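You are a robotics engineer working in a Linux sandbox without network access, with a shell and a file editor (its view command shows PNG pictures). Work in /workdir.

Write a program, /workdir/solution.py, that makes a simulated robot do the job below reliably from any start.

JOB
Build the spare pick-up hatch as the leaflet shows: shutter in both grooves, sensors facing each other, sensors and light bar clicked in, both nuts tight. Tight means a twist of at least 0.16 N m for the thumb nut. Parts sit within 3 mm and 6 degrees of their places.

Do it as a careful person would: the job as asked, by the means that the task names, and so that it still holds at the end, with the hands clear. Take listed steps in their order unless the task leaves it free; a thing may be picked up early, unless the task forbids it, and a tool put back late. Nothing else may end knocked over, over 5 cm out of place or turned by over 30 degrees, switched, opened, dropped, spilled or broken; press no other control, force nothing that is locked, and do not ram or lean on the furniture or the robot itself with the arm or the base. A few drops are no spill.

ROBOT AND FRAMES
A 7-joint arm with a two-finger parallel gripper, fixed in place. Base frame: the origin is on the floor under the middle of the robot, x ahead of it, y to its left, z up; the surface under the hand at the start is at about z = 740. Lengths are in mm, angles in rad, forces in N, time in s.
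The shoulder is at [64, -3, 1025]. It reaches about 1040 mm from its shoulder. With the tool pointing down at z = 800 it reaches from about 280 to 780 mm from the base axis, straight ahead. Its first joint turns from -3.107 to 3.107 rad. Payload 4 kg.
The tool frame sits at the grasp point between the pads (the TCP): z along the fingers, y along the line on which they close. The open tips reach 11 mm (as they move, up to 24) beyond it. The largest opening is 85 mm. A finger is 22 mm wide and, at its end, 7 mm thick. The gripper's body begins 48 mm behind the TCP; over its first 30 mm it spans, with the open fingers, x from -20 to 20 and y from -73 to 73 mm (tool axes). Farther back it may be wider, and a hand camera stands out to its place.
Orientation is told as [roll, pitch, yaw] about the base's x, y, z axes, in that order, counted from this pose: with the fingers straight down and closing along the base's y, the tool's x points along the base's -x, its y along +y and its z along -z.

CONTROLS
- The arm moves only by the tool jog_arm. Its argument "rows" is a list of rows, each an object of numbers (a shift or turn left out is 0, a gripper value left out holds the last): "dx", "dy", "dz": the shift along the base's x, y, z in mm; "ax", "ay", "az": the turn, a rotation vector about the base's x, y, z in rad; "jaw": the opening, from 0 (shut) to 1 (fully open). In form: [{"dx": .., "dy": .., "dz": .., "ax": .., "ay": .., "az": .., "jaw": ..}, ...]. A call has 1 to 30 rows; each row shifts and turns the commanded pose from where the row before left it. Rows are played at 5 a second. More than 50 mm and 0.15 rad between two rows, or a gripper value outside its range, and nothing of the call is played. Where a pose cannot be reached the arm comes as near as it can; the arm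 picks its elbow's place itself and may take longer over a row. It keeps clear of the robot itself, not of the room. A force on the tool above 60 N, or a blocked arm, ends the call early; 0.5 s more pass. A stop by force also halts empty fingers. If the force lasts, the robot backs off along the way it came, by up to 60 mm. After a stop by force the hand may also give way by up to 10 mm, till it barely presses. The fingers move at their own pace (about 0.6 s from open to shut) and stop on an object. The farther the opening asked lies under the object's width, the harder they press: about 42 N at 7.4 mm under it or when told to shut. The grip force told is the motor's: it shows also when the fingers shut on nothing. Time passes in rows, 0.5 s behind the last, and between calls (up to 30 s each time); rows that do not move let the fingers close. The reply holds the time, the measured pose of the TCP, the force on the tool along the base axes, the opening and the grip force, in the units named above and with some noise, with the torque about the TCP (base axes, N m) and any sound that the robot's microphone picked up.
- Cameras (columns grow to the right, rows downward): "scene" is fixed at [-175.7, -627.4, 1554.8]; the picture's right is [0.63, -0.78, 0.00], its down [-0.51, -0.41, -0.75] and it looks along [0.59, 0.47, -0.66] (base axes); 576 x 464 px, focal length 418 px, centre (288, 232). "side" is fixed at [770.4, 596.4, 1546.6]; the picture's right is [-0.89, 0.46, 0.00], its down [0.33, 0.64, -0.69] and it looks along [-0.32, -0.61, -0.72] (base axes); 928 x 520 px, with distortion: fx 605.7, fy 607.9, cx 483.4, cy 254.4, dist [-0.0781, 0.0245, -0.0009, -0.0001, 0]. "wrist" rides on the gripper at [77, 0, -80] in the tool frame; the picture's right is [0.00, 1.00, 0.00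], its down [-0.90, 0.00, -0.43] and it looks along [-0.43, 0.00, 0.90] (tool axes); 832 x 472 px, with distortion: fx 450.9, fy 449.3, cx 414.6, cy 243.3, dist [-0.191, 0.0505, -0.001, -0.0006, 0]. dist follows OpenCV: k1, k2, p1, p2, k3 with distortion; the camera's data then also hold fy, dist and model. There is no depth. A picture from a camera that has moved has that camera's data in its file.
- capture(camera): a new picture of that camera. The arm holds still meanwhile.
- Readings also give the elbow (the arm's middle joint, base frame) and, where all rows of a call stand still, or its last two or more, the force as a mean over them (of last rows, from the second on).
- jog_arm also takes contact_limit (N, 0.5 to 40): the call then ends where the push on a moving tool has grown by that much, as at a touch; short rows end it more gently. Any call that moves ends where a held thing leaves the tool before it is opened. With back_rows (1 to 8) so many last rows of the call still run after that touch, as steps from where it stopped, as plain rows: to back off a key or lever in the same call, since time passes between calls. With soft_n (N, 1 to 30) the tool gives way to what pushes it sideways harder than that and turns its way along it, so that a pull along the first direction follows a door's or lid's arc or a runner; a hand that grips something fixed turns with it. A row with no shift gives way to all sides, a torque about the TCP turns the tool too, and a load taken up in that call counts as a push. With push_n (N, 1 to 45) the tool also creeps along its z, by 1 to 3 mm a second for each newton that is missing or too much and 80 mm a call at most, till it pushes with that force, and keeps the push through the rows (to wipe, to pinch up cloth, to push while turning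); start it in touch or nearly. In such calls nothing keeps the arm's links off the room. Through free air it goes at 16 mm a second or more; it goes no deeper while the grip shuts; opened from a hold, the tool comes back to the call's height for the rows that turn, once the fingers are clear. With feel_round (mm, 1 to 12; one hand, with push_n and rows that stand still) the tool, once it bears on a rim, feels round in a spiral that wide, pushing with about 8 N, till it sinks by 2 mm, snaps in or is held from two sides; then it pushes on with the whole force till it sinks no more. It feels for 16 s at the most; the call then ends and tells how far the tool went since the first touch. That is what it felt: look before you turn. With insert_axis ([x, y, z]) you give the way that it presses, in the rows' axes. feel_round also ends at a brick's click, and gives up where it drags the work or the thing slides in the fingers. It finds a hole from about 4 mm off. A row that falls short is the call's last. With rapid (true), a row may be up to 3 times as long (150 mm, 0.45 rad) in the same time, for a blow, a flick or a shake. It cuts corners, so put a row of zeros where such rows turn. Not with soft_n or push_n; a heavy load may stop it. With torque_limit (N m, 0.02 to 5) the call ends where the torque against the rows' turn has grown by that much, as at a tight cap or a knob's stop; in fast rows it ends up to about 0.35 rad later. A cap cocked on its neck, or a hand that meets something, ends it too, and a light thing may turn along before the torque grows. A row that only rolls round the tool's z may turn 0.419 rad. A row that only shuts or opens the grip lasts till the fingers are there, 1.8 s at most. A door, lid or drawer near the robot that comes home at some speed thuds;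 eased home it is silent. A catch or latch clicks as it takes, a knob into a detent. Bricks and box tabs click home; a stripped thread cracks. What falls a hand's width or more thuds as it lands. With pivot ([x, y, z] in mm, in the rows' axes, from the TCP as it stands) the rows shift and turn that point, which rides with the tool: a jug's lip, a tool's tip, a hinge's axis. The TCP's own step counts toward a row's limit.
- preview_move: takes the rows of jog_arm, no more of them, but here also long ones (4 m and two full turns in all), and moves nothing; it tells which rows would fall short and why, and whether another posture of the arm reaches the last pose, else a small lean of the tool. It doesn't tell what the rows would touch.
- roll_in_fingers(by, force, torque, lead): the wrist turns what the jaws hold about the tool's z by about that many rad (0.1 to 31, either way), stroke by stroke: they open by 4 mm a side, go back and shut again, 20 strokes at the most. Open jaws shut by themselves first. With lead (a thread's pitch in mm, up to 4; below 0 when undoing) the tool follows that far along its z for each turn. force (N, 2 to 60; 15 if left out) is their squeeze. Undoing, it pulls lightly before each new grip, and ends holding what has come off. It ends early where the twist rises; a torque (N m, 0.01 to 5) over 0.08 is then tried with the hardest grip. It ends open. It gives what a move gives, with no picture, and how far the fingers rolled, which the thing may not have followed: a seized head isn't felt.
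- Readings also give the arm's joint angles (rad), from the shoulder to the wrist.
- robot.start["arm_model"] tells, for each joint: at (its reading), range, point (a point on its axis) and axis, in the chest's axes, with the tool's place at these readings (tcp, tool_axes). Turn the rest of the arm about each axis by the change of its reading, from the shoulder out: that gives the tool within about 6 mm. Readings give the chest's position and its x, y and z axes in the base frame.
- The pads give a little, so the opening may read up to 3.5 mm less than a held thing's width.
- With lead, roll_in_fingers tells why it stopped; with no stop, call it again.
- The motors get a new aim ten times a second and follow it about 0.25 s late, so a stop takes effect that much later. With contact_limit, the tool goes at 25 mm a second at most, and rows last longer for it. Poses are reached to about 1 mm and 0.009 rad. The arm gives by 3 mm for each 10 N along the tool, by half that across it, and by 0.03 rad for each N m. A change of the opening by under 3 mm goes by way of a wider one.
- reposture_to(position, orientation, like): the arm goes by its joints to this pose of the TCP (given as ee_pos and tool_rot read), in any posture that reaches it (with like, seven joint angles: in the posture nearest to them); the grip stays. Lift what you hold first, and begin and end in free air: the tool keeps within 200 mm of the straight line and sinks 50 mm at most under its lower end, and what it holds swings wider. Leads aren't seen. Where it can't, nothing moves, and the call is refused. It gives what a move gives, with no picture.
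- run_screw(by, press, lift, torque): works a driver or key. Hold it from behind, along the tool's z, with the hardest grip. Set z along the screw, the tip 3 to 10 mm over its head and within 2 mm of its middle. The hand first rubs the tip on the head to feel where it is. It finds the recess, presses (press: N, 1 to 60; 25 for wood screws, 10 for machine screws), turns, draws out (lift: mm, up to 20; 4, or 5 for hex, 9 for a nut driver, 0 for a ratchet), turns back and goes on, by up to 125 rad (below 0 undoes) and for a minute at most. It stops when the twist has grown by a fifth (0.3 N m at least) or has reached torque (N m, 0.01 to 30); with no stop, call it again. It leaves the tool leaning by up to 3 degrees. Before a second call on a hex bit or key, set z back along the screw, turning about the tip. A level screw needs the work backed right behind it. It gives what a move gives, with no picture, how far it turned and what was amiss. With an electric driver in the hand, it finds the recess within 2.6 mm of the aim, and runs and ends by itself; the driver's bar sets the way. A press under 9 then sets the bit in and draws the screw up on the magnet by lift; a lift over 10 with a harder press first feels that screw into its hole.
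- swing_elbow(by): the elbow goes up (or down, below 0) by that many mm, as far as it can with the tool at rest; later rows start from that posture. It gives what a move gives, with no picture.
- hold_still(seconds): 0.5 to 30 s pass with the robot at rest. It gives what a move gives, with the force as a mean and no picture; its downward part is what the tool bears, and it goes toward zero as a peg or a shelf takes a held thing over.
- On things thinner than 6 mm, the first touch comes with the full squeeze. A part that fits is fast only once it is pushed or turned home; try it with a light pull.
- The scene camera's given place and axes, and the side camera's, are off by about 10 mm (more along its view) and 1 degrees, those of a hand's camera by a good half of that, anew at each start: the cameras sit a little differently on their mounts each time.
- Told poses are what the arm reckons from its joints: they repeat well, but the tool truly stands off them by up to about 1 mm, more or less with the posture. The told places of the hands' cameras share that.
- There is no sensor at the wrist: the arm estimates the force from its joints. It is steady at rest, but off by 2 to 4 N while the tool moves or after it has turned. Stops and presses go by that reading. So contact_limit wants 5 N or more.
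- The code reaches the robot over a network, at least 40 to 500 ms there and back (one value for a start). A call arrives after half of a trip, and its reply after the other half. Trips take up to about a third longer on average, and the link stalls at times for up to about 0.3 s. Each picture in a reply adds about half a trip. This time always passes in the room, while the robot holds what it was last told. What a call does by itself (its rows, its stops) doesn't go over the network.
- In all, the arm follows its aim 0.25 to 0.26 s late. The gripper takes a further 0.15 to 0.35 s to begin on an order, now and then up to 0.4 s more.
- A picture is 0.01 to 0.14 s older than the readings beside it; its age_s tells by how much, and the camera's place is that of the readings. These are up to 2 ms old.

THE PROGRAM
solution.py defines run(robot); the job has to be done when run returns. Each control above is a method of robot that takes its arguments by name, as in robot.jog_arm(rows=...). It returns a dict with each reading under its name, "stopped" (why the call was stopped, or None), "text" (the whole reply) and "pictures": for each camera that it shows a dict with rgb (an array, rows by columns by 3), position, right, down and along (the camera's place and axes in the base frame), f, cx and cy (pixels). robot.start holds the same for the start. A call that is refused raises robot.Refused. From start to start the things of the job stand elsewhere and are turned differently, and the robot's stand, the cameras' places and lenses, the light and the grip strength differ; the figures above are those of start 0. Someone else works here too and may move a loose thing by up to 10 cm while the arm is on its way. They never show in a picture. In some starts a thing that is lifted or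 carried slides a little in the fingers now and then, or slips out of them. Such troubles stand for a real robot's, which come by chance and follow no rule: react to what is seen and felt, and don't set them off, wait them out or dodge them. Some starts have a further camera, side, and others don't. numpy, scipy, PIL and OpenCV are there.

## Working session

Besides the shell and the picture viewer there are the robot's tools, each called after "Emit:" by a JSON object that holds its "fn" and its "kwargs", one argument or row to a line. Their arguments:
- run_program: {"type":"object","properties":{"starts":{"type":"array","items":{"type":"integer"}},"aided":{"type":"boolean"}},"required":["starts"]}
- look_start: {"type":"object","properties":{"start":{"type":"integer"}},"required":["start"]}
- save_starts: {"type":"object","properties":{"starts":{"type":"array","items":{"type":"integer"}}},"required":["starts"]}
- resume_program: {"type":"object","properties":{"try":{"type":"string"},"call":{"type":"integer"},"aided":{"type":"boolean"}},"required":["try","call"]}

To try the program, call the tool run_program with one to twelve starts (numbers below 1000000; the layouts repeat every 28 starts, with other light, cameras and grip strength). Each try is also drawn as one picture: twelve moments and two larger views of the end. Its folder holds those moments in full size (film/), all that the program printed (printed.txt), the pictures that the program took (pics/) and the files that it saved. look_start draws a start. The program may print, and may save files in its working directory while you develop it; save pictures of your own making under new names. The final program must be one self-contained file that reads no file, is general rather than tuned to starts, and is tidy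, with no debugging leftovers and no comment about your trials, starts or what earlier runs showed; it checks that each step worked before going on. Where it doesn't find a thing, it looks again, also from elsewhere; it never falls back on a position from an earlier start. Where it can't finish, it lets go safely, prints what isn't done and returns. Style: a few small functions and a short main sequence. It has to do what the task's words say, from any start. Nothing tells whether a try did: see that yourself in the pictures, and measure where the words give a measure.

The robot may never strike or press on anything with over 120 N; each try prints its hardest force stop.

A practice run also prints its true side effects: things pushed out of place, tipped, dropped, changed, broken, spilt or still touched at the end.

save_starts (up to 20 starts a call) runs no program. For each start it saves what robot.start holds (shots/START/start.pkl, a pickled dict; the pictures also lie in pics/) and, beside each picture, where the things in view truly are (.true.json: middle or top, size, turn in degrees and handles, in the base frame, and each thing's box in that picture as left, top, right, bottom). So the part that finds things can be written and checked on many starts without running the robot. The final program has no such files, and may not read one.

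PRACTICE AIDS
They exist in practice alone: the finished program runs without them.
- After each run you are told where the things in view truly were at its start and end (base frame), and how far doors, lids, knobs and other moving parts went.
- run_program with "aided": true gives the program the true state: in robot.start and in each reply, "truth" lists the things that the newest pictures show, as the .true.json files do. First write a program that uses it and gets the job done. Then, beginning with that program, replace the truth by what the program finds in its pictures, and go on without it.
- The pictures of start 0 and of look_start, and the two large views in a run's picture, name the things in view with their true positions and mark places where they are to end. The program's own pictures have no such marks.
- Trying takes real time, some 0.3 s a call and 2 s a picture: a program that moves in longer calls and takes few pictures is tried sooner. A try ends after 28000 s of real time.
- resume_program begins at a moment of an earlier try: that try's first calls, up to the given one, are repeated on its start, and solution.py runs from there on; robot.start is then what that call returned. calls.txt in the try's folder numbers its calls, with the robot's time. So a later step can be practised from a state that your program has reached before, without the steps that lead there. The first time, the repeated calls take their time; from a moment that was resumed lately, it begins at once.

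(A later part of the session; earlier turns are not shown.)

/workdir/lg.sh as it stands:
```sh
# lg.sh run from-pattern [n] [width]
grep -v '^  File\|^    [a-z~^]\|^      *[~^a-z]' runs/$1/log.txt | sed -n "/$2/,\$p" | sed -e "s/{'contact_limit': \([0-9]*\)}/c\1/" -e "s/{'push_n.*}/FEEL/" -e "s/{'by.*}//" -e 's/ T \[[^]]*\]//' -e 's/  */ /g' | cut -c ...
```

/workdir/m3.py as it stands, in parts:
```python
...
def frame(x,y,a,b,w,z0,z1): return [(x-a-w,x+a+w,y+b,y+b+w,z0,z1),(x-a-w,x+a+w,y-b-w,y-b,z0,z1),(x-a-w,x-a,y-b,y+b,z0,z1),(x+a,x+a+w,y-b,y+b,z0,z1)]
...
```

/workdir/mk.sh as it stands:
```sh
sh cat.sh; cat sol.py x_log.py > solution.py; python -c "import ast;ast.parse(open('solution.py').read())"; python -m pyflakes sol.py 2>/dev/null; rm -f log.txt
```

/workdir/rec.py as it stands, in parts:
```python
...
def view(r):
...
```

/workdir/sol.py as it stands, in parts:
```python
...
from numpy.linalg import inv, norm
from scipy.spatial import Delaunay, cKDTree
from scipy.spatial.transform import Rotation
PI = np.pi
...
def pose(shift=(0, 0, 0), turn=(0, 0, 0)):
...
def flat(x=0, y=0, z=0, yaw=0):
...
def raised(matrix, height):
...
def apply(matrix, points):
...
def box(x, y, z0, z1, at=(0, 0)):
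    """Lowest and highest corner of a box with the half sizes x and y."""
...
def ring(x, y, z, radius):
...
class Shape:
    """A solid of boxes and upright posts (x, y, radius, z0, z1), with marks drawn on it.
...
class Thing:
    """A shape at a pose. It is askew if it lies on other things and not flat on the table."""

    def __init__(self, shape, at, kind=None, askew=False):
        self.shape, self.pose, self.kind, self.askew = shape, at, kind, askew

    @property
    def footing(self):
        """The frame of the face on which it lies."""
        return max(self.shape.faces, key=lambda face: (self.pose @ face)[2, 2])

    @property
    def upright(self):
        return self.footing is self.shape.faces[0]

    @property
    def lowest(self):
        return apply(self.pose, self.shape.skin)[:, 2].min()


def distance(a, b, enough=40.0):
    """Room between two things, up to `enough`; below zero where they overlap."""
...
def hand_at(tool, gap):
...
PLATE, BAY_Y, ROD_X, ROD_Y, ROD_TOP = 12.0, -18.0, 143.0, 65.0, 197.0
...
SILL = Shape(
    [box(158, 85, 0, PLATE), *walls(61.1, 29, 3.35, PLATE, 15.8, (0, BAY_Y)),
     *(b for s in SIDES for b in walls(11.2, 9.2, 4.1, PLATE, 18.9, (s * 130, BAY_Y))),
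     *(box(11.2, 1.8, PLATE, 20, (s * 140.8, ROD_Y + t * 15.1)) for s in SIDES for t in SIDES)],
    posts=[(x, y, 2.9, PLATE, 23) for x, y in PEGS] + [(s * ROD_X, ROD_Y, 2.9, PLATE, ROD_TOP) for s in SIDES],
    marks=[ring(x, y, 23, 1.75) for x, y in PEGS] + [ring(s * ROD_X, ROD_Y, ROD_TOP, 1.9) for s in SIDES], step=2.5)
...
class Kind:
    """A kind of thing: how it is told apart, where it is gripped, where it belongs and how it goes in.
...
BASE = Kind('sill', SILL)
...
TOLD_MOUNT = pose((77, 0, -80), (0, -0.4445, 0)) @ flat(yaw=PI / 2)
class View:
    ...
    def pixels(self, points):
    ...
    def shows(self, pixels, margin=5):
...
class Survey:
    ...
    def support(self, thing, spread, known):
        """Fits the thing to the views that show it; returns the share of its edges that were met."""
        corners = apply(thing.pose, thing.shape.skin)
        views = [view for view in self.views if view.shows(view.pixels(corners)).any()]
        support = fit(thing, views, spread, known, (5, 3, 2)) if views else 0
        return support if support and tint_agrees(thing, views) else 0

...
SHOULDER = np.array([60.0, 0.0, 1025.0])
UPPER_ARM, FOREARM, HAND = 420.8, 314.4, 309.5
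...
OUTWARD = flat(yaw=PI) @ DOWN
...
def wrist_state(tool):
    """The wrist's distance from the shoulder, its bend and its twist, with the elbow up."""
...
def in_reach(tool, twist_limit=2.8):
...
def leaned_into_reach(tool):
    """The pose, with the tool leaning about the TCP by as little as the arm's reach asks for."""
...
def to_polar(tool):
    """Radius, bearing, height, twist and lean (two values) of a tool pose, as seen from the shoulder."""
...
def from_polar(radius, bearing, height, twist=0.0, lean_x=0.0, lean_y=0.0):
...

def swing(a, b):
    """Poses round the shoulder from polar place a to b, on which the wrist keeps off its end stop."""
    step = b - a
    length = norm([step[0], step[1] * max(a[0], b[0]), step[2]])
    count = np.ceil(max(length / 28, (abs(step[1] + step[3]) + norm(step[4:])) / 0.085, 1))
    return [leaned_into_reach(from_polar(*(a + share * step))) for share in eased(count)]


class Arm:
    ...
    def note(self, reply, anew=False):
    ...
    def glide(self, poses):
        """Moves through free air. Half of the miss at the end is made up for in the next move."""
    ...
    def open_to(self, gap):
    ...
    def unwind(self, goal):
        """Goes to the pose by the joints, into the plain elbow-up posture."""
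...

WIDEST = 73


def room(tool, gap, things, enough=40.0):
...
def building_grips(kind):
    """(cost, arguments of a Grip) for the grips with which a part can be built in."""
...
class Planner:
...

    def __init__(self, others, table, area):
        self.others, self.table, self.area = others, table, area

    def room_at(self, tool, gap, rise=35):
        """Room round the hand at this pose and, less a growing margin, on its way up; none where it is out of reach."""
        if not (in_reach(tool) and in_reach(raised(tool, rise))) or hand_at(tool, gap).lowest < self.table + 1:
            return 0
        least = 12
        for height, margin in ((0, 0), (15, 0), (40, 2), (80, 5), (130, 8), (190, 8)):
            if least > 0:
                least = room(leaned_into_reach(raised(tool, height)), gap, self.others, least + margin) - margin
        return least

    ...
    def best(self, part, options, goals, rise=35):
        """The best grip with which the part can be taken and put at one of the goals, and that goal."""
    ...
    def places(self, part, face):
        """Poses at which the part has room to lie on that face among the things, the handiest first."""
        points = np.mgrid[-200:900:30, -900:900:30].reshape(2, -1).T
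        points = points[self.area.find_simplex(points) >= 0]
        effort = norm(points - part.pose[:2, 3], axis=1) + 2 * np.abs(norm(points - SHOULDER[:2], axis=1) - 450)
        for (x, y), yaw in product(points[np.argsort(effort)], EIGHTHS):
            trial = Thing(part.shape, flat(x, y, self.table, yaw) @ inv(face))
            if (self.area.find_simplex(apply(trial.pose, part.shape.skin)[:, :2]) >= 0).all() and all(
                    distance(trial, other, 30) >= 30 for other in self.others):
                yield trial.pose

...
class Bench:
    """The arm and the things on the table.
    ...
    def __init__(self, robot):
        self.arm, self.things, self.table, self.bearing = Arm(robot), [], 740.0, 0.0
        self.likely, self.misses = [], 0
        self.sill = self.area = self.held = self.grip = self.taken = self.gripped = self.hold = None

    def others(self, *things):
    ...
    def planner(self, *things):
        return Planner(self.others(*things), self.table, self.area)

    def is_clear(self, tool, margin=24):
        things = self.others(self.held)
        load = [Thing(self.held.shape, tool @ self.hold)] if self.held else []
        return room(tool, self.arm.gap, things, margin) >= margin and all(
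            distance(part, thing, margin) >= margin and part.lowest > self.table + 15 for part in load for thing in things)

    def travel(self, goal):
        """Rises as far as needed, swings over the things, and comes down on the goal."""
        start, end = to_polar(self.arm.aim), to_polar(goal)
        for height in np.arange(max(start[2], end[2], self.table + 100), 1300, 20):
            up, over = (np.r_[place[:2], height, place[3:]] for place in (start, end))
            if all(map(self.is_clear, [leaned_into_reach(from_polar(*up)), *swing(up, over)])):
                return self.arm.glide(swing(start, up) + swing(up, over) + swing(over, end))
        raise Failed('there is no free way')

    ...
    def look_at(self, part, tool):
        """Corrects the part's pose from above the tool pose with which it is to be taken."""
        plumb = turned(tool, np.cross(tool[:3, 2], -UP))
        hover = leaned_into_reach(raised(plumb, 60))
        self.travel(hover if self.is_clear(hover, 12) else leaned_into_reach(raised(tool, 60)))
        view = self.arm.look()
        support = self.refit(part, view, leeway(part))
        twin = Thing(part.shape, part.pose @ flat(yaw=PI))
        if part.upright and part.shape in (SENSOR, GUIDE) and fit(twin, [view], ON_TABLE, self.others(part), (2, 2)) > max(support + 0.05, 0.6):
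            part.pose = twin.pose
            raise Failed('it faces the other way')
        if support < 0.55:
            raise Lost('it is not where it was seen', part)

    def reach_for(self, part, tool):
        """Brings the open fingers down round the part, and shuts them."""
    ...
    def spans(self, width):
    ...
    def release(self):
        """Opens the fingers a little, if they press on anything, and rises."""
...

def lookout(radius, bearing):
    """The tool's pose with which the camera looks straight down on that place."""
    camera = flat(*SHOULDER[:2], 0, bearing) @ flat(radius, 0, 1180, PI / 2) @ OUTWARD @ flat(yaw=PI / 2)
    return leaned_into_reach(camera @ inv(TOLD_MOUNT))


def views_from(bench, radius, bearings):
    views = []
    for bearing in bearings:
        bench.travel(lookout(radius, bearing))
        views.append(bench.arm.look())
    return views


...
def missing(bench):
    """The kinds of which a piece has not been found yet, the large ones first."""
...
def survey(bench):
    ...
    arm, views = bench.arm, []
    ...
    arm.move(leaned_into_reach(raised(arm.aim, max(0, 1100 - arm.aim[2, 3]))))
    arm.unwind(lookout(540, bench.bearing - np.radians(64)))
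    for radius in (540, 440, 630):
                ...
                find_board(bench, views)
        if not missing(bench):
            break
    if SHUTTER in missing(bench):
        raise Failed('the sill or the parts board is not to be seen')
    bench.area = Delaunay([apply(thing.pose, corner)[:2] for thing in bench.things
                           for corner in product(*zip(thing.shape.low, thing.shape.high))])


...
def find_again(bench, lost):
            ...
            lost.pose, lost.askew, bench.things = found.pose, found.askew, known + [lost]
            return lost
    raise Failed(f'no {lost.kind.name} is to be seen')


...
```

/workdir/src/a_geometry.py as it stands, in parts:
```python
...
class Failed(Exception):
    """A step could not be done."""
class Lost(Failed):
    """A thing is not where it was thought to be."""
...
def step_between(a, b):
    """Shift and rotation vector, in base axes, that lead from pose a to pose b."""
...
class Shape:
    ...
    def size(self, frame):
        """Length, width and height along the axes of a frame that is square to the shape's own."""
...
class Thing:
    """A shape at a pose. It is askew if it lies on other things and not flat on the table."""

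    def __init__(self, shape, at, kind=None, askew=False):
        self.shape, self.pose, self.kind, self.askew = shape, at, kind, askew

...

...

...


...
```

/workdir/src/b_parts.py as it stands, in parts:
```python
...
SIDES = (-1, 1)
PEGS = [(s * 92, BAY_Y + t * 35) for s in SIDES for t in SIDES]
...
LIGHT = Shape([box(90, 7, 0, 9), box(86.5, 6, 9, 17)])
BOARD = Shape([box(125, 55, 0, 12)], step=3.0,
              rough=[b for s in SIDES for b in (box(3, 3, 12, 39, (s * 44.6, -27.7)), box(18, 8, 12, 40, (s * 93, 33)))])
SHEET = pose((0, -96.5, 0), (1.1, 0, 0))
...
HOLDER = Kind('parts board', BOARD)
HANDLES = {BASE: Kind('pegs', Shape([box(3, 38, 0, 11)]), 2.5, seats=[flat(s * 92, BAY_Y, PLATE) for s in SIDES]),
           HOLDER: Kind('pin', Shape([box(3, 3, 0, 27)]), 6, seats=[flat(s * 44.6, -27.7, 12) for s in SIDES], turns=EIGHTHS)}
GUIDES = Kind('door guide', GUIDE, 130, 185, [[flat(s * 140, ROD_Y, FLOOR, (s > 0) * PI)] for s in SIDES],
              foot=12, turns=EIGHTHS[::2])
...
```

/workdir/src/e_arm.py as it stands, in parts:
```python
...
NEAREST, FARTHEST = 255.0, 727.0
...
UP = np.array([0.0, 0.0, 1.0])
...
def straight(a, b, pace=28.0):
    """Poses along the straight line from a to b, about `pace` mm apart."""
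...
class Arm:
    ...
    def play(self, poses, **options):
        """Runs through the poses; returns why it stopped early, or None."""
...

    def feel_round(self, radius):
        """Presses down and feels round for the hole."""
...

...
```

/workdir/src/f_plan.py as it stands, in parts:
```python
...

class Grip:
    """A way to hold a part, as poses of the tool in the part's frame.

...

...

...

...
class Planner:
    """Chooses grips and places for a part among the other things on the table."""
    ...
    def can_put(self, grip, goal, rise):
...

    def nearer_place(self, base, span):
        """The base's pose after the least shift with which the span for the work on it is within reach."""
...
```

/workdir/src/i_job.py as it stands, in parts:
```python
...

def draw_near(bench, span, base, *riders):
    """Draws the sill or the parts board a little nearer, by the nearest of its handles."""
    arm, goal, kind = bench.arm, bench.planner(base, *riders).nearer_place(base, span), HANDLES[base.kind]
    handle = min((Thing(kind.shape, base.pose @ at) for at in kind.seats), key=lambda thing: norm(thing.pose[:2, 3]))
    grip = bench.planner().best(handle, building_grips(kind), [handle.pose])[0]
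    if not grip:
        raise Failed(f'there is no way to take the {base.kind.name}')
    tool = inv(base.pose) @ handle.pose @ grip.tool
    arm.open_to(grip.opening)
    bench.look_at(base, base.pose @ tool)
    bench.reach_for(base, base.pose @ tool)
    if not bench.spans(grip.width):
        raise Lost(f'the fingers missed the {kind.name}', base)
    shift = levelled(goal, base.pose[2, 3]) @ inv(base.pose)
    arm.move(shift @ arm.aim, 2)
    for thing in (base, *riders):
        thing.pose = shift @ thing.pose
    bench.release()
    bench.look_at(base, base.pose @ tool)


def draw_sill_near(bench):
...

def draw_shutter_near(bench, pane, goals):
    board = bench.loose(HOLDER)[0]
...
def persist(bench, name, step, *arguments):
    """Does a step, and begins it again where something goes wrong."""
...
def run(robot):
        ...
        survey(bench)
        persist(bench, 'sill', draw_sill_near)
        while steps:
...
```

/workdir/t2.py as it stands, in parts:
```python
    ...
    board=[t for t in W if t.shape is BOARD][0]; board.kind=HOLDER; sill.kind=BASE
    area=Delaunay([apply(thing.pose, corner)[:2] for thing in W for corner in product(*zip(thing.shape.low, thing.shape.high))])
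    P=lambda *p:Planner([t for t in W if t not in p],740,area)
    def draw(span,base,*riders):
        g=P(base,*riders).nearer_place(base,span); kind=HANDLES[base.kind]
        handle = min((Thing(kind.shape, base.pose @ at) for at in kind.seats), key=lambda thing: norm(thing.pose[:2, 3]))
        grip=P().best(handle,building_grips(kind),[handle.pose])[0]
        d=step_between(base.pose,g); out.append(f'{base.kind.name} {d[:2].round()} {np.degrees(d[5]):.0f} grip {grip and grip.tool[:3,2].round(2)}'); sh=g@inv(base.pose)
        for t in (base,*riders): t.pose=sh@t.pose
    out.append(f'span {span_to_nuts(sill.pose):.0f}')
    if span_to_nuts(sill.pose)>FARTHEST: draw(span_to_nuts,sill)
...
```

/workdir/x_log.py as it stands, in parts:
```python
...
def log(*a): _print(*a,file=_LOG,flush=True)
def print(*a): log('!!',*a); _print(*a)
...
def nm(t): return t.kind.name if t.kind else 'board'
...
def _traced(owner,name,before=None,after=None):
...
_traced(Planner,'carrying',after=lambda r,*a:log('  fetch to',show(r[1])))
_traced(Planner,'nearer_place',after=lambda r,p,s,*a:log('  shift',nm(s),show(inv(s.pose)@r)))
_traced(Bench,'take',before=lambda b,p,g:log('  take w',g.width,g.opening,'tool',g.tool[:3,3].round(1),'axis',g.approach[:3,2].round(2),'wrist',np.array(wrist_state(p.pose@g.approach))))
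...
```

View /workdir/v/a.png

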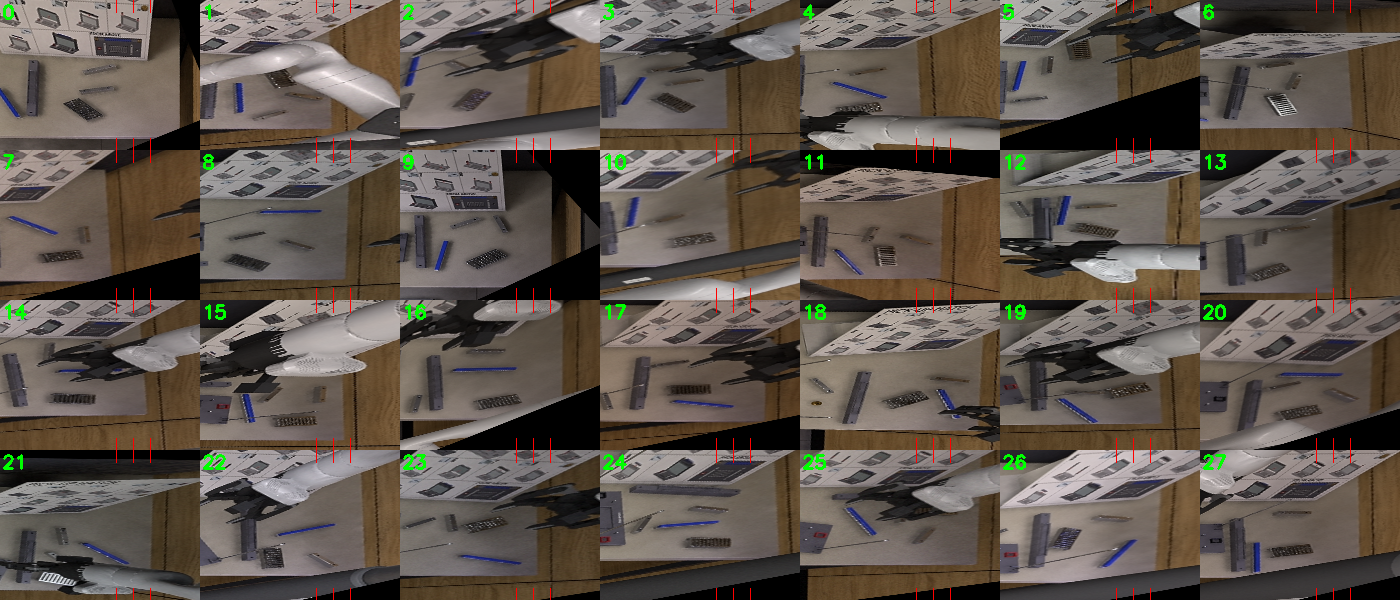

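```bash
cd /workdir && python - <<'E'
def sub(f,a,b):
    s=open(f).read(); assert s.count(a)==1,(f,a,s.count(a)); open(f,'w').write(s.replace(a,b))
sub('src/a_geometry.py',"import Delaunay, cKDTree","import ConvexHull, cKDTree")
sub('src/a_geometry.py','''    @property
    def lowest(self):
        return apply(self.pose, self.shape.skin)[:, 2].min()
''','''    @property
    def skin(self):
        return apply(self.pose, self.shape.skin)

    @property
    def lowest(self):
        return self.skin[:, 2].min()
''')
sub('src/d_search.py',"""        corners = apply(thing.pose, thing.shape.skin)
        views = [view for view in self.views if view.shows(view.pixels(corners)).any()]
""","""        views = [view for view in self.views if view.shows(view.pixels(thing.skin)).any()]
""")
sub('src/e_arm.py','''def swing(a, b):
    """Poses round the shoulder from polar place a to b, on which the wrist keeps off its end stop."""
    step = b - a
    length = norm([step[0], step[1] * max(a[0], b[0]), step[2]])
''','''def swing(a, b, bow=0):
    """Poses round the shoulder from polar place a to b, bowed inward, on which the wrist keeps off its end stop."""
    step, inward = b - a, bow * np.eye(6)[0]
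    length = norm([abs(step[0]) + 2 * bow, step[1] * max(a[0], b[0]), step[2]])
''')
sub('src/e_arm.py',"from_polar(*(a + share * step)))","from_polar(*(a + share * step - np.sin(PI * share) * inward)))")
sub('src/f_plan.py','''WIDEST = 73

''','''WIDEST, OVERHANG = 73, 80


class Site:
    """The ground that the things have been seen to cover. No wall stands within OVERHANG of it, or near the robot."""

    def __init__(self):
        self.spots, self.home = np.zeros((0, 2)), ring(*SHOULDER, 460)[::50, :2]
        self.area = self.air = ConvexHull(self.home).equations

    def extend(self, things):
        self.spots = np.vstack([self.spots] + [thing.skin[:, :2] for thing in things])
        self.area, self.air = (ConvexHull(spots).equations for spots in (self.spots, np.vstack([self.spots, self.home])))

    def covers(self, points):
        return (points[:, :2] @ self.area[:, :2].T + self.area[:, 2]).max(axis=1) <= 0

    def overhang(self, thing):
        return (thing.skin[:, :2] @ self.air[:, :2].T + self.air[:, 2]).max()

''')
sub('src/f_plan.py',"""    def __init__(self, others, table, area):
        self.others, self.table, self.area = others, table, area
""","""    def __init__(self, others, table, site):
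        self.others, self.table, self.site = others, table, site
""")
sub('src/f_plan.py',"""        if not (in_reach(tool) and in_reach(raised(tool, rise))) or hand_at(tool, gap).lowest < self.table + 1:
            return 0
""","""        hand, reached = hand_at(tool, gap), in_reach(tool) and in_reach(raised(tool, rise))
        if not reached or hand.lowest < self.table + 1 or self.site.overhang(hand) > OVERHANG:
            return 0
""")
sub('src/f_plan.py',"points[self.area.find_simplex(points) >= 0]","points[self.site.covers(points)]")
sub('src/f_plan.py',"""            if (self.area.find_simplex(apply(trial.pose, part.shape.skin)[:, :2]) >= 0).all() and all(
                    distance(trial, other, 30) >= 30 for other in self.others):
""","""            if self.site.covers(trial.skin).all() and all(distance(trial, other, 30) >= 30 for other in self.others):
""")
sub('src/g_bench.py',"""        self.likely, self.misses = [], 0
        self.sill = self.area = self.held""","""        self.site, self.likely, self.misses = Site(), [], 0
        self.sill = self.held""")
sub('src/g_bench.py',"self.table, self.area)","self.table, self.site)")
sub('src/g_bench.py','''    def is_clear(self, tool, margin=24):
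        things = self.others(self.held)
        load = [Thing(self.held.shape, tool @ self.hold)] if self.held else []
        return room(tool, self.arm.gap, things, margin) >= margin and all(
            distance(part, thing, margin) >= margin and part.lowest > self.table + 15 for part in load for thing in things)
''','''    def moving(self, tool):
        """The hand and what it holds, at that pose of the tool."""
        return [hand_at(tool, self.arm.gap)] + ([Thing(self.held.shape, tool @ self.hold)] if self.held else [])

    def overhang(self, tool):
        return max(OVERHANG, *map(self.site.overhang, self.moving(tool)))

    def is_clear(self, tool, margin=24):
        return all(body.lowest > self.table + 15 and distance(body, thing, margin) >= margin
                   for body in self.moving(tool) for thing in self.others(self.held))
''')
sub('src/g_bench.py','''        """Rises as far as needed, swings over the things, and comes down on the goal."""
        start, end = to_polar(self.arm.aim), to_polar(goal)
''','''        """Rises as far as needed, swings over the things and away from the walls, and comes down on the goal."""
        start, end = to_polar(self.arm.aim), to_polar(goal)
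        bow = min((0, 40, 80, 130), key=lambda bow: max(map(self.overhang, swing(start, end, bow))) + bow / 10)
''')
sub('src/g_bench.py',"""*swing(up, over)])):
                return self.arm.glide(swing(start, up) + swing(up, over) + swing(over, end))""","""*swing(up, over, bow)])):
                return self.arm.glide(swing(start, up) + swing(up, over, bow) + swing(over, end))""")
sub('src/g_bench.py',"""        self.travel(hover if self.is_clear(hover, 12) else leaned_into_reach(raised(tool, 60)))
""","""        free = self.is_clear(hover, 12) and self.overhang(hover) < OVERHANG + 10
        self.travel(hover if free else leaned_into_reach(raised(tool, 60)))
""")
sub('src/h_find.py','''def lookout(radius, bearing):
    """The tool's pose with which the camera looks straight down on that place."""
    camera = flat(*SHOULDER[:2], 0, bearing) @ flat(radius, 0, 1180, PI / 2) @ OUTWARD @ flat(yaw=PI / 2)
    return leaned_into_reach(camera @ inv(TOLD_MOUNT))
''','''def lookout(bench, radius, bearing):
    """The tool's pose with which the camera looks down on that place, as steeply as the walls allow."""
    for back in range(0, 300, 20):
        eye = flat(*SHOULDER[:2], 0, bearing) @ pose((radius - back, 0, 1180), (0, -back / 440, 0))
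        tool = leaned_into_reach(eye @ flat(yaw=PI / 2) @ OUTWARD @ flat(yaw=PI / 2) @ inv(TOLD_MOUNT))
        if bench.overhang(tool) <= OVERHANG:
            break
    return tool
''')
sub('src/h_find.py',"bench.travel(lookout(radius, bearing))","bench.travel(lookout(bench, radius, bearing))")
sub('src/h_find.py',"arm.unwind(lookout(540, bench.bearing - np.radians(64)))","arm.unwind(lookout(bench, 440, bench.bearing))")
sub('src/h_find.py',"""        if not missing(bench):
            break
""","""        if bench.sill:
            bench.site.extend(bench.things)
        if not missing(bench):
            break
""")
sub('src/h_find.py',"""    bench.area = Delaunay([apply(thing.pose, corner)[:2] for thing in bench.things
                           for corner in product(*zip(thing.shape.low, thing.shape.high))])
""","")
sub('src/h_find.py',"""            return lost
""","""            bench.site.extend([lost])
            return lost
""")
sub('t2.py',"area=Delaunay([apply(thing.pose, corner)[:2] for thing in W for corner in product(*zip(thing.shape.low, thing.shape.high))])","area=Site(); area.extend(W)")
E
sh mk.sh; python - <<'E'
from sol import *
np.set_printoptions(precision=2,suppress=True)
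class B: 
    site=Site()
    def overhang(s,t): return s.site.overhang(hand_at(t,85))
print(len(B.site.home))
for r in(540,440,630):
    L=lookout(B(),r,0); print(r,(L@TOLD_MOUNT)[:3,3],(L@TOLD_MOUNT)[:3,2],L[:3,3],L[:3,3]-HAND*L[:3,2],np.array(wrist_state(L)),B().overhang(L))
E
(timeout 560 python t2.py 3 12 17 24 0 1 2 4 5 6 7 8 9 10 > o1.txt 2>&1 &  timeout 560 python t2.py 11 13 14 15 16 18 19 20 21 22 23 25 26 27 > o2.txt 2>&1; wait); cat o1.txt o2.txt
```

```text
38
540 [ 500.    0. 1180.] [ 0.23 -0.   -0.97] [ 523.73  -35.12 1077.37] [ 460.77 -168.2  1349.61] [542.48   1.34   2.14] 77.19525642223755
440 [ 480.    0. 1180.] [ 0.05  0.   -1.  ] [ 484.79  -35.12 1074.77] [ 472.09 -168.2  1353.91] [553.44   1.5    2.03] 62.902365735961666
630 [ 470.    0. 1180.] [ 0.48 -0.   -0.88] [ 520.5   -35.12 1087.56] [ 386.54 -168.2  1332.78] [479.21   1.11   2.45] 62.50384280626406
3 2s span 635 parts board [-19. -29.] 0 grip [ 0.12  0.12 -0.98] pane [-0.17  0.   -0.98]
12 1s span 762 sill [-33. -25.] -6 grip [ 0.  0. -1.]
17 1s span 745 sill [-15. -13.] -6 grip [ 0.  0. -1.]
24 5s span 771 sill [-21. -15.] 15 grip [ 0.  0. -1.] cup rail:fetch(2s,242mm,[ 0.5   0.08 -0.86]) head bar:fetch(2s,98mm,[-0.5  -0.22 -0.84])
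0 1s span 724
1 3s span 633 sender:fetch(2s,135mm,[-0.   -0.17 -0.98])
2 6s span 611 head bar:fetch(4s,20mm,[ 0.    0.17 -0.98])
4 1s span 647
5 1s span 716
6 1s span 630
7 1s span 697
8 1s span 644
9 6s span 580 sender:fetch(3s,60mm,[ 0.  0. -1.]) thumb nut:fetch(1s,333mm,[-0.   -0.17 -0.98])
10 1s span 706 thumb nut:fetch(0s,386mm,[ 0.5  -0.   -0.87])
11 2s span 605 thumb nut:fetch(1s,321mm,[-0.   -0.17 -0.98])
13 1s span 567
14 1s span 719
15 1s span 491
16 1s span 718
18 2s span 666 sender:fetch(1s,251mm,[ 0.  0. -1.])
19 1s span 533
20 1s span 602
21 1s span 503
22 1s span 695
23 1s span 486
25 2s span 515 sender:fetch(1s,76mm,[ 0.    0.17 -0.98])
26 1s span 458
27 1s span 649
```

```bash
cd /workdir && sed -n 24,31p runs/016_start24/calls.txt; cat > solution.py <<'E'
def show(r): print(r['time'],r['ee_pos'],r['tool_rot'],'F',r['wrist_force'],'T',r['ft_torque'],r['finger_gap'],r['grip_force'],r['stopped'])
def run(robot):
    show(robot.start)
    robot.capture(camera='wrist')
    for i in range(9):
        r=robot.jog_arm(rows=[{'dx':-0.8,'dy':-0.6}]*3+[{}]*2); show(r)
        if r['stopped']: break
    robot.capture(camera='wrist')
E
```

```text
24 81.1 s jog_arm
25 81.4 s capture
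26 83.0 s jog_arm
27 85.1 s jog_arm
28 87.1 s jog_arm
29 89.5 s jog_arm
30 91.3 s jog_arm
31 93.0 s jog_arm
```

Emit:
{"fn": "resume_program", "kwargs": {
  "try": "016_start24",
  "call": 28
}}

```text
start 24: the program ran to its end; ended at 104 s after 11 calls; force stops 0; side effects: hatch sill is still touched; picture: runs/020_start24/film.png
truly, at the start (base frame, mm): hatch sill middle [596.0, 275.0, 839.0], turned 46.0 degrees; door guide middle [378.0, 554.0, 832.0], turned -140.0 degrees; cup rail middle [670.0, 148.0, 747.0], turned -67.0 degrees; door guide middle [422.0, 477.0, 832.0], turned -160.0 degrees; cup rail middle [879.0, 67.0, 747.0], turned -146.0 degrees; bay grid middle [737.0, -71.0, 746.0], turned 133.0 degrees; shutter pane middle [455.0, 548.0, 828.0], turned -60.0 degrees; head bar middle [906.0, 196.0, 751.0], turned 130.0 degrees; beam sender middle [293.0, 394.0, 756.0], turned -66.0 degrees; beam receiver middle [324.0, 329.0, 756.0], turned 100.0 degrees; thumb nut middle [353.0, 384.0, 746.0], turned -90.0 degrees; thumb nut middle [212.0, 550.0, 746.0], turned 89.0 degrees; light bar middle [766.0, 52.0, 748.0], turned -37.0 degrees
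truly, at the end (base frame, mm): hatch sill middle [595.0, 275.0, 839.0], turned 46.0 degrees; door guide middle [378.0, 554.0, 832.0], turned -140.0 degrees; cup rail middle [670.0, 148.0, 747.0], turned -67.0 degrees; door guide middle [422.0, 477.0, 832.0], turned -160.0 degrees; cup rail middle [879.0, 67.0, 747.0], turned -146.0 degrees; bay grid middle [737.0, -71.0, 746.0], turned 133.0 degrees; shutter pane middle [455.0, 548.0, 828.0], turned -60.0 degrees; head bar middle [906.0, 196.0, 751.0], turned 130.0 degrees; beam sender middle [293.0, 394.0, 756.0], turned -66.0 degrees; beam receiver middle [324.0, 329.0, 756.0], turned 100.0 degrees; thumb nut middle [353.0, 384.0, 746.0], turned -90.0 degrees; thumb nut middle [212.0, 550.0, 746.0], turned 89.0 degrees; light bar middle [766.0, 52.0, 748.0], turned -37.0 degrees; parts board middle [427.0, 531.0, 761.0], turned -60.0 degrees
87.1 [545.7, 195.4, 769.2] [0.0, 0.004, -2.33] F [-0.1, 0.5, 1.1] T [-0.01, 0.23, -0.21] 76.0 27.7 None
89.2 [545.5, 195.2, 769.3] [0.002, 0.009, -2.33] F [4.2, 3.0, -0.7] T [0.13, 0.42, 0.26] 76.0 26.8 None
90.9 [544.8, 194.6, 769.7] [0.002, 0.014, -2.326] F [6.9, 5.9, 0.1] T [0.03, 0.22, 0.12] 76.0 27.2 None
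92.7 [544.2, 193.9, 770.1] [0.004, 0.017, -2.333] F [9.9, 7.0, 1.0] T [0.11, 0.16, -0.08] 76.0 26.6 None
94.4 [543.8, 193.6, 770.3] [0.005, 0.023, -2.334] F [12.4, 9.8, -0.1] T [-0.18, -0.31, -0.13] 76.0 26.8 None
96.2 [541.7, 191.8, 770.8] [0.007, 0.023, -2.334] F [15.7, 8.6, 0.3] T [-0.22, 0.12, -0.17] 76.0 27.2 None
97.9 [539.1, 189.0, 771.2] [0.003, 0.021, -2.335] F [12.6, 6.3, 0.0] T [0.19, 0.04, -0.22] 76.0 26.7 None
99.6 [537.7, 187.6, 771.6] [0.007, 0.024, -2.334] F [13.5, 8.4, -3.3] T [-0.08, -0.1, -0.18] 76.0 27.1 None
101.8 [529.4, 179.5, 777.2] [0.008, 0.009, -2.337] F [3.6, -0.8, 12.8] T [-0.44, 0.23, -0.23] 26.1 26.8 None
103.6 [529.2, 179.4, 777.2] [0.011, 0.016, -2.337] F [6.3, 1.1, 11.2] T [-0.28, 0.07, -0.11] 26.1 26.7 None
```

```bash
cd /workdir && cat > x5.py <<'E'
np.set_printoptions(precision=2,suppress=True,linewidth=200)
def show(r): print(r['time'],r['ee_pos'],r['tool_rot'],'F',r['wrist_force'],r['finger_gap'],r['grip_force'],r['stopped'])
def sill(robot):
    r=robot.capture(camera='scene'); t=[t for t in r['truth'] if t['name']=='hatch sill'][0]; print('   sill',t['centre'],t['yaw'],t.get('tilt')); return flat(*t['centre'][:2],740,np.radians(t['yaw']))
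def run(robot):
    b=Bench(robot); arm=b.arm
    S=sill(robot); b.sill=Thing(SILL,S,BASE); b.things=[b.sill]
    for peg,ang,L in(((-92,-53),np.radians(90),24),((92,-53),np.radians(180),24)):
        h=Thing(Shape([box(3,3,0,11)]),b.sill.pose@flat(*peg,PLATE,ang)); k=Kind('p',h.shape,2.5,turns=(PI/2,-PI/2))
        b.site.extend(b.things)
        g=b.planner().best(h,building_grips(k),[h.pose])[0]; tool=h.pose@g.tool; print('peg',peg,tool[:3,2],g.opening)
        arm.open_to(g.opening); b.travel(raised(tool,60)); b.reach_for(None,tool); show(arm.reply)
        for i in range(4):
            d=h.pose[:3,0]*L/12
            r=arm.note(robot.jog_arm(rows=[{'dx':float(d[0]),'dy':float(d[1])}]*3+[{}]*2),anew=True); show(r)
            if r['stopped']: break
        b.release(); b.sill.pose=sill(robot)
E
cat sol.py x5.py > solution.py
```

```text
(no output)
```

Emit:
{"fn": "resume_program", "kwargs": {
  "try": "016_start24",
  "call": 25,
  "aided": true
}}

```text
start 24: the program crashed; ended at 101 s after 12 calls; force stops 0; side effects: none; picture: runs/021_start24/film.png
truly, at the start (base frame, mm): hatch sill middle [596.0, 275.0, 839.0], turned 46.0 degrees; door guide middle [378.0, 554.0, 832.0], turned -140.0 degrees; cup rail middle [670.0, 148.0, 747.0], turned -67.0 degrees; door guide middle [422.0, 477.0, 832.0], turned -160.0 degrees; cup rail middle [879.0, 67.0, 747.0], turned -146.0 degrees; bay grid middle [737.0, -71.0, 746.0], turned 133.0 degrees; shutter pane middle [455.0, 548.0, 828.0], turned -60.0 degrees; head bar middle [906.0, 196.0, 751.0], turned 130.0 degrees; beam sender middle [293.0, 394.0, 756.0], turned -66.0 degrees; beam receiver middle [324.0, 329.0, 756.0], turned 100.0 degrees; thumb nut middle [353.0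, 384.0, 746.0], turned -90.0 degrees; thumb nut middle [212.0, 550.0, 746.0], turned 89.0 degrees; light bar middle [766.0, 52.0, 748.0], turned -37.0 degrees
truly, at the end (base frame, mm): hatch sill middle [591.0, 278.0, 839.0], turned 44.0 degrees; door guide middle [378.0, 554.0, 832.0], turned -140.0 degrees; cup rail middle [670.0, 148.0, 747.0], turned -67.0 degrees; door guide middle [422.0, 477.0, 832.0], turned -160.0 degrees; cup rail middle [879.0, 67.0, 747.0], turned -146.0 degrees; bay grid middle [737.0, -71.0, 746.0], turned 133.0 degrees; shutter pane middle [455.0, 548.0, 828.0], turned -60.0 degrees; head bar middle [906.0, 196.0, 751.0], turned 130.0 degrees; beam sender middle [293.0, 394.0, 756.0], turned -66.0 degrees; beam receiver middle [324.0, 329.0, 756.0], turned 100.0 degrees; thumb nut middle [353.0, 384.0, 746.0], turned -90.0 degrees; thumb nut middle [212.0, 550.0, 746.0], turned 89.0 degrees; light bar middle [766.0, 52.0, 748.0], turned -37.0 degrees; parts board middle [427.0, 531.0, 761.0], turned -60.0 degrees; hatch leaflet middle [967.0, 340.0, 873.0], turned -47.0 degrees
   sill [596.0, 275.0, 839.0] 46.0 0
peg (-92, -53) [ 0.  0. -1.] 30.0
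90.0 [571.0, 171.3, 779.0] [0.004, 0.005, -2.339] F [3.7, -2.9, -1.5] 6.1 26.7 None
91.8 [570.9, 171.5, 779.0] [0.008, 0.002, -2.344] F [9.1, -6.2, -2.7] 6.1 26.5 None
93.5 [570.7, 171.6, 779.0] [0.017, 0.004, -2.348] F [13.2, -10.1, -1.3] 6.1 26.7 None
95.2 [567.5, 173.2, 779.4] [0.023, 0.002, -2.351] F [14.8, -14.4, -1.2] 6.1 26.2 None
96.9 [562.7, 176.1, 779.7] [0.023, 0.001, -2.351] F [14.4, -15.9, -1.2] 6.1 26.1 None
Traceback (most recent call last):
  File "solution.py", line 1562, in run
    b.release(); b.sill.pose=sill(robot)
    ~~~~~~~~~^^
  File "solution.py", line 1225, in release
    self.arm.move(leaned_into_reach(raised(self.arm.pose, 50)), 10)
    ~~~~~~~~~~~~~^^^^^^^^^^^^^^^^^^^^^^^^^^^^^^^^^^^^^^^^^^^^^^^^^^
  File "solution.py", line 872, in move
    self.glide(straight(self.aim, goal, pace))
    ~~~~~~~~~~^^^^^^^^^^^^^^^^^^^^^^^^^^^^^^^^
  File "solution.py", line 868, in glide
    raise Failed(stopped or 'the arm did not get where it was sent')
<run_path>.Failed: the arm did not get where it was sent
```

```bash
cd /workdir && sh lg.sh 016_start3 'shift' 26 170; grep -c . runs/016_start3/log.txt; grep '!!\|wall' runs/016_start3/log.txt
```

```text
 shift parts board [ -0. -25. 0. -0. 0. -0.]
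 #164 fit parts board 0.94 [ 0.1 1.2 0. 0. -0. 0.7] true-est [-2.5 -1.1 -0.7] tilt 0
 #172 fit parts board 0.92 [ 2.3 2.6 -0.1 0. 0. -61.8] true-est [-2.9 -0.3 -0.6] tilt 0
 take w 10.0 34.0 tool [ 57.6 0. 158.2] axis [-0.17 0. -0.98] wrist [716.49 1.54 -1.69]
 #176 fit shutter 0.85 [ 1.7 0.4 -0.1 -8.8 -0.1 -59.1] true-est [ 4.8 -1.5 -0.2] tilt 2
 #180 memo 0.52 622 [ 0.3 0. -0.1] true-est [ 4.8 -1.1 -0.4] tilt 2
 #183 hold [-0. 0. -0.3] true-est [ 3.7 0.9 -0.2] tilt 0
 #183 fit sill 0.94 [-0.2 0.3 0.1 -0.3 1. 0.7] true-est [ 1.4 1.6 -0.7] tilt 0
 #186 hold [-0. 0.1 -0.4] true-est [3.8 1.3 0. ] tilt 0
 lower to 146: 146.8 [ -1.6 0.1 146.1 0.7 5.7 4.5] F [-1.4, -1.0, -1.0]
 #189 hold [-0. 0.1 -0.5] true-est [ 3.8 1.8 -0.2] tilt 0
 lower to -3: 1.5 [-1.5 0.7 0.9 1.5 4.9 6.7] F [-2.1, -0.4, 1.8]
 #192 fit sill 0.92 [ 0.2 0. 0.3 -0.3 1.2 0.2] true-est [ 1.2 1.6 -0.5] tilt 0
 #192 fit shutter 0.91 [ 1.5 0.4 -0. -0.1 0.7 4.6] true-est [ 0.9 1.7 -0.4] tilt 0
 seated [ 1.5 65.4 12.6 -0.1 0.7 4.6]
== head bar [548.8 163.4 739.9 0.1 -0.3 803. ] call 192 t 417.4
 take w 26.0 50.0 tool [25. 0. 27.2] axis [ 0. 0. -1.] wrist [540.03 0.77 0.46]
 #195 fit head bar 0.92 [-0.6 0.4 0.1 -0. 0. -3.6] true-est [0.5 2.2 0.5] tilt 0
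 #199 memo 0.54 1097 [ 0.1 -0. 0.1] true-est [-0.3 1.9 0.2] tilt 0
 #202 hold [-0. -0.1 -0.1] true-est [1.8 1.7 0.4] tilt 0
 #202 fit sill 0.95 [-0.2 -0.2 0.2 -0.8 1.3 0. ] true-est [ 1.5 1.4 -0.3] tilt 0
 #205 hold [-0. -0.3 0.2] true-est [ 1.3 2. -0.4] tilt 0
 lower to 11: 18.4 [ 0.2 0.6 18.4 -0.6 -0.4 -2. ] F [-0.7, -0.1, -0.3]
 #206 jog_ 3 FEEL 447.6 [412.3, 360.2, 940.6] F [0.9, 0.2, 1.3] gap 25.9 41.0 the tool went since the first touch: [-1.0, 0.1, -18.3] stopped in row 3: it sank and bears 
 #208 hold [-0. 0. -0.8] true-est [2.2 2.2 0.4] tilt 0
 lower to 11: 8.6 [-2.1 0.7 1.3 1.7 47.2 -3.7] F [0.6, -0.8, 1.8]
160
!! The hatch is built.
wall 1393 sim 893.7 cpu 88 calls 276 pics 77
```

```bash
cd /workdir && python - <<'E'
def sub(f,a,b):
    s=open(f).read(); assert s.count(a)==1,(f,a,s.count(a)); open(f,'w').write(s.replace(a,b))
sub('src/a_geometry.py','''    """A shape at a pose. It is askew if it lies on other things and not flat on the table."""''','''    """A shape at a pose; its home is where it was first seen. It is askew if it lies on other things."""''')
sub('src/a_geometry.py',"self.shape, self.pose, self.kind, self.askew = shape, at, kind, askew","self.shape, self.pose, self.home, self.kind, self.askew = shape, at, at, kind, askew")
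s=open('src/b_parts.py').read()
i=s.index("HANDLES = "); j=s.index("GUIDES = ")
s=s[:i]+'''PEG = Kind('peg', Shape([box(3, 3, 0, 11)]), 2.5, turns=(PI / 2, -PI / 2))
'''+s[j:]
s=s.replace("BOARD = Shape(","PINS = [(s * 44.6, -27.7) for s in SIDES]\nBOARD = Shape(")
s=s.replace("rough=[b for s in SIDES for b in (box(3, 3, 12, 39, (s * 44.6, -27.7)), box(18, 8, 12, 40, (s * 93, 33)))])","rough=[box(3, 3, 12, 39, pin) for pin in PINS] + [box(18, 8, 12, 40, (s * 93, 33)) for s in SIDES])")
open('src/b_parts.py','w').write(s)
s=open('src/f_plan.py').read()
i=s.index("    def nearer_place")
s=s[:i]+'''    def drag(self, span, base, *riders):
        """The tool's pose on a peg, its opening, and the peg's shift in the base's frame that gain the most reach."""
        pegs, options = PEGS if base.kind is BASE else PINS, []
        for peg, yaw, length in product(pegs, np.radians(range(0, 360, 15)), range(10, 61, 5)):
            at = flat(*peg, PLATE, yaw)
            end = dragged(base.pose, at[:3, 3], length * at[:3, 0])
            gone = np.abs(step_between(base.home, end))
            if norm(gone[:2]) < 43 and gone[5] < 0.42:
                options.append((4 * max(span(end), FARTHEST - 4) + norm(gone[:2]) + length / 10, at, length, end))
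        for _, at, length, end in sorted(options, key=lambda option: option[0]):
            moved = [Thing(thing.shape, end @ inv(base.pose) @ thing.pose) for thing in (base, *riders)]
            if span(end) < span(base.pose) and all(distance(moved[0], other, 8) >= 8 for other in self.others):
                before, after = (Planner(self.others + list(things), self.table, self.site) for things in ((base, *riders), moved))
                grip = before.best(Thing(PEG.shape, base.pose @ at), building_grips(PEG), [base.pose @ at])[0]
                if grip and after.can_put(grip, base.pose @ at @ flat(length), 35):
                    return at @ grip.tool, grip.opening, length * at[:3, 0], end
        raise Failed(f'there is no way to draw the {base.kind.name} nearer')
'''
s=s.replace('''class Grip:''','''def dragged(at, peg, shift):
    """Where a plate comes to lie when it is drawn along the table by a peg; peg and shift are in its own frame."""
    lever = np.cross(UP, peg) / GYRATION
    turn = lever @ shift / (1 + lever @ lever)
    return at @ flat(*(shift - turn * lever), turn / GYRATION)


class Grip:''').replace("WIDEST, OVERHANG = 73, 80","WIDEST, OVERHANG, GYRATION = 73, 80, 120")
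s=s.replace("The tool's pose on a peg, its opening, and the peg's shift in the base's frame that gain the most reach.","The drag that gains most reach: tool pose and shift in the base's frame, opening, and where the base ends.")
s=s.replace("return at @ grip.tool, grip.opening, length * at[:3, 0], end","return at @ grip.tool, length * at[:3, 0], grip.opening, end")
open('src/f_plan.py','w').write(s)
sub('src/e_arm.py','''    def feel_round(self, radius):''','''    def pull(self, shift):
        """Draws a heavy thing along, making up for how the arm gives, and then takes the strain off."""
        goal = self.pose[:2, 3] + shift[:2]
        for _ in range(3):
            if self.play(straight(self.aim, flat(*(goal - self.pose[:2, 3])) @ self.aim, 2)):
                raise Failed(self.reply['stopped'])
        self.play(straight(self.aim, self.pose, 4))

    def feel_round(self, radius):''')
s=open('src/i_job.py').read()
i=s.index("def draw_near"); j=s.index("def draw_shutter_near")
s=s[:i]+'''def draw_near(bench, span, base, *riders):
    """Draws the sill or the parts board by its pegs, until the arm's span for the work on it is within reach."""
    for _ in range(4):
        if span(base.pose) <= FARTHEST:
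            return
        tool, shift, opening, end = bench.planner(base, *riders).drag(span, base, *riders)
        moved = inv(base.pose) @ end
        bench.arm.open_to(opening)
        bench.look_at(base, base.pose @ tool)
        bench.reach_for(base, base.pose @ tool)
        if not bench.spans(PEG.shape.size(flat())[1]):
            raise Lost('the fingers missed the peg', base)
        bench.arm.pull(base.pose[:3, :3] @ shift)
        for thing in (*riders, base):
            thing.pose = base.pose @ moved @ inv(base.pose) @ thing.pose
        bench.release()
        bench.look_at(base, raised(bench.arm.aim, -50))
    raise Failed(f'the {base.kind.name} does not come near enough')


'''+s[j:]
s=s.replace("persist(bench, 'sill', draw_sill_near)","persist(bench, 'sill', draw_near, span_to_nuts, bench.sill)")
open('src/i_job.py','w').write(s)
sub('x_log.py',"_traced(Planner,'nearer_place',after=lambda r,p,s,*a:log('  shift',nm(s),show(inv(s.pose)@r)))","_traced(Planner,'drag',after=lambda r,p,sp,s,*a:log('  shift',nm(s),r[0][:3,3],r[1],show(inv(s.pose)@r[3]),'span',sp(s.pose),sp(r[3])))")
s=open('t2.py').read()
i=s.index("    def draw("); j=s.index("    out.append(f'span")
s=s[:i]+'''    def draw(span,base,*riders):
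        for _ in range(4):
            if span(base.pose)<=FARTHEST: break
            tool,shift,op,end=P(base,*riders).drag(span,base,*riders)
            d=step_between(base.home,end); out.append(f'{base.kind.name} peg {tool[:2,3].round()} ax {tool[:3,2]} {shift[:2].round()} -> {d[:2].round()} {np.degrees(d[5]):.0f} span {span(end):.0f};'); sh=end@inv(base.pose)
            for t in (base,*riders): t.pose=sh@t.pose
'''+s[j:]
open('t2.py','w').write(s)
E
sh mk.sh; timeout 560 python t2.py 3 12 17 24
```

```text
3 2s span 635 parts board peg [ 47. -30.] ax [-0.12  0.12 -0.98] [-21. -21.] -> [-25.  -4.] -5 span 722; pane [-0.34  0.   -0.94]
12 1s span 762 sill peg [92. 17.] ax [ 0.  0. -1.] [ 35. -35.] -> [-36. -13.] -10 span 723;
17 1s span 745 sill peg [92. 17.] ax [ 0.  0. -1.] [ 22. -13.] -> [-20.  -9.] -4 span 723;
24 5s span 771 sill peg [92. 17.] ax [ 0.  0. -1.] [-35.  35.] -> [-37.  -9.] 10 span 723; cup rail:fetch(2s,272mm,[ 0.5   0.08 -0.86]) head bar:fetch(2s,207mm,[-0.5  -0.22 -0.84])
```

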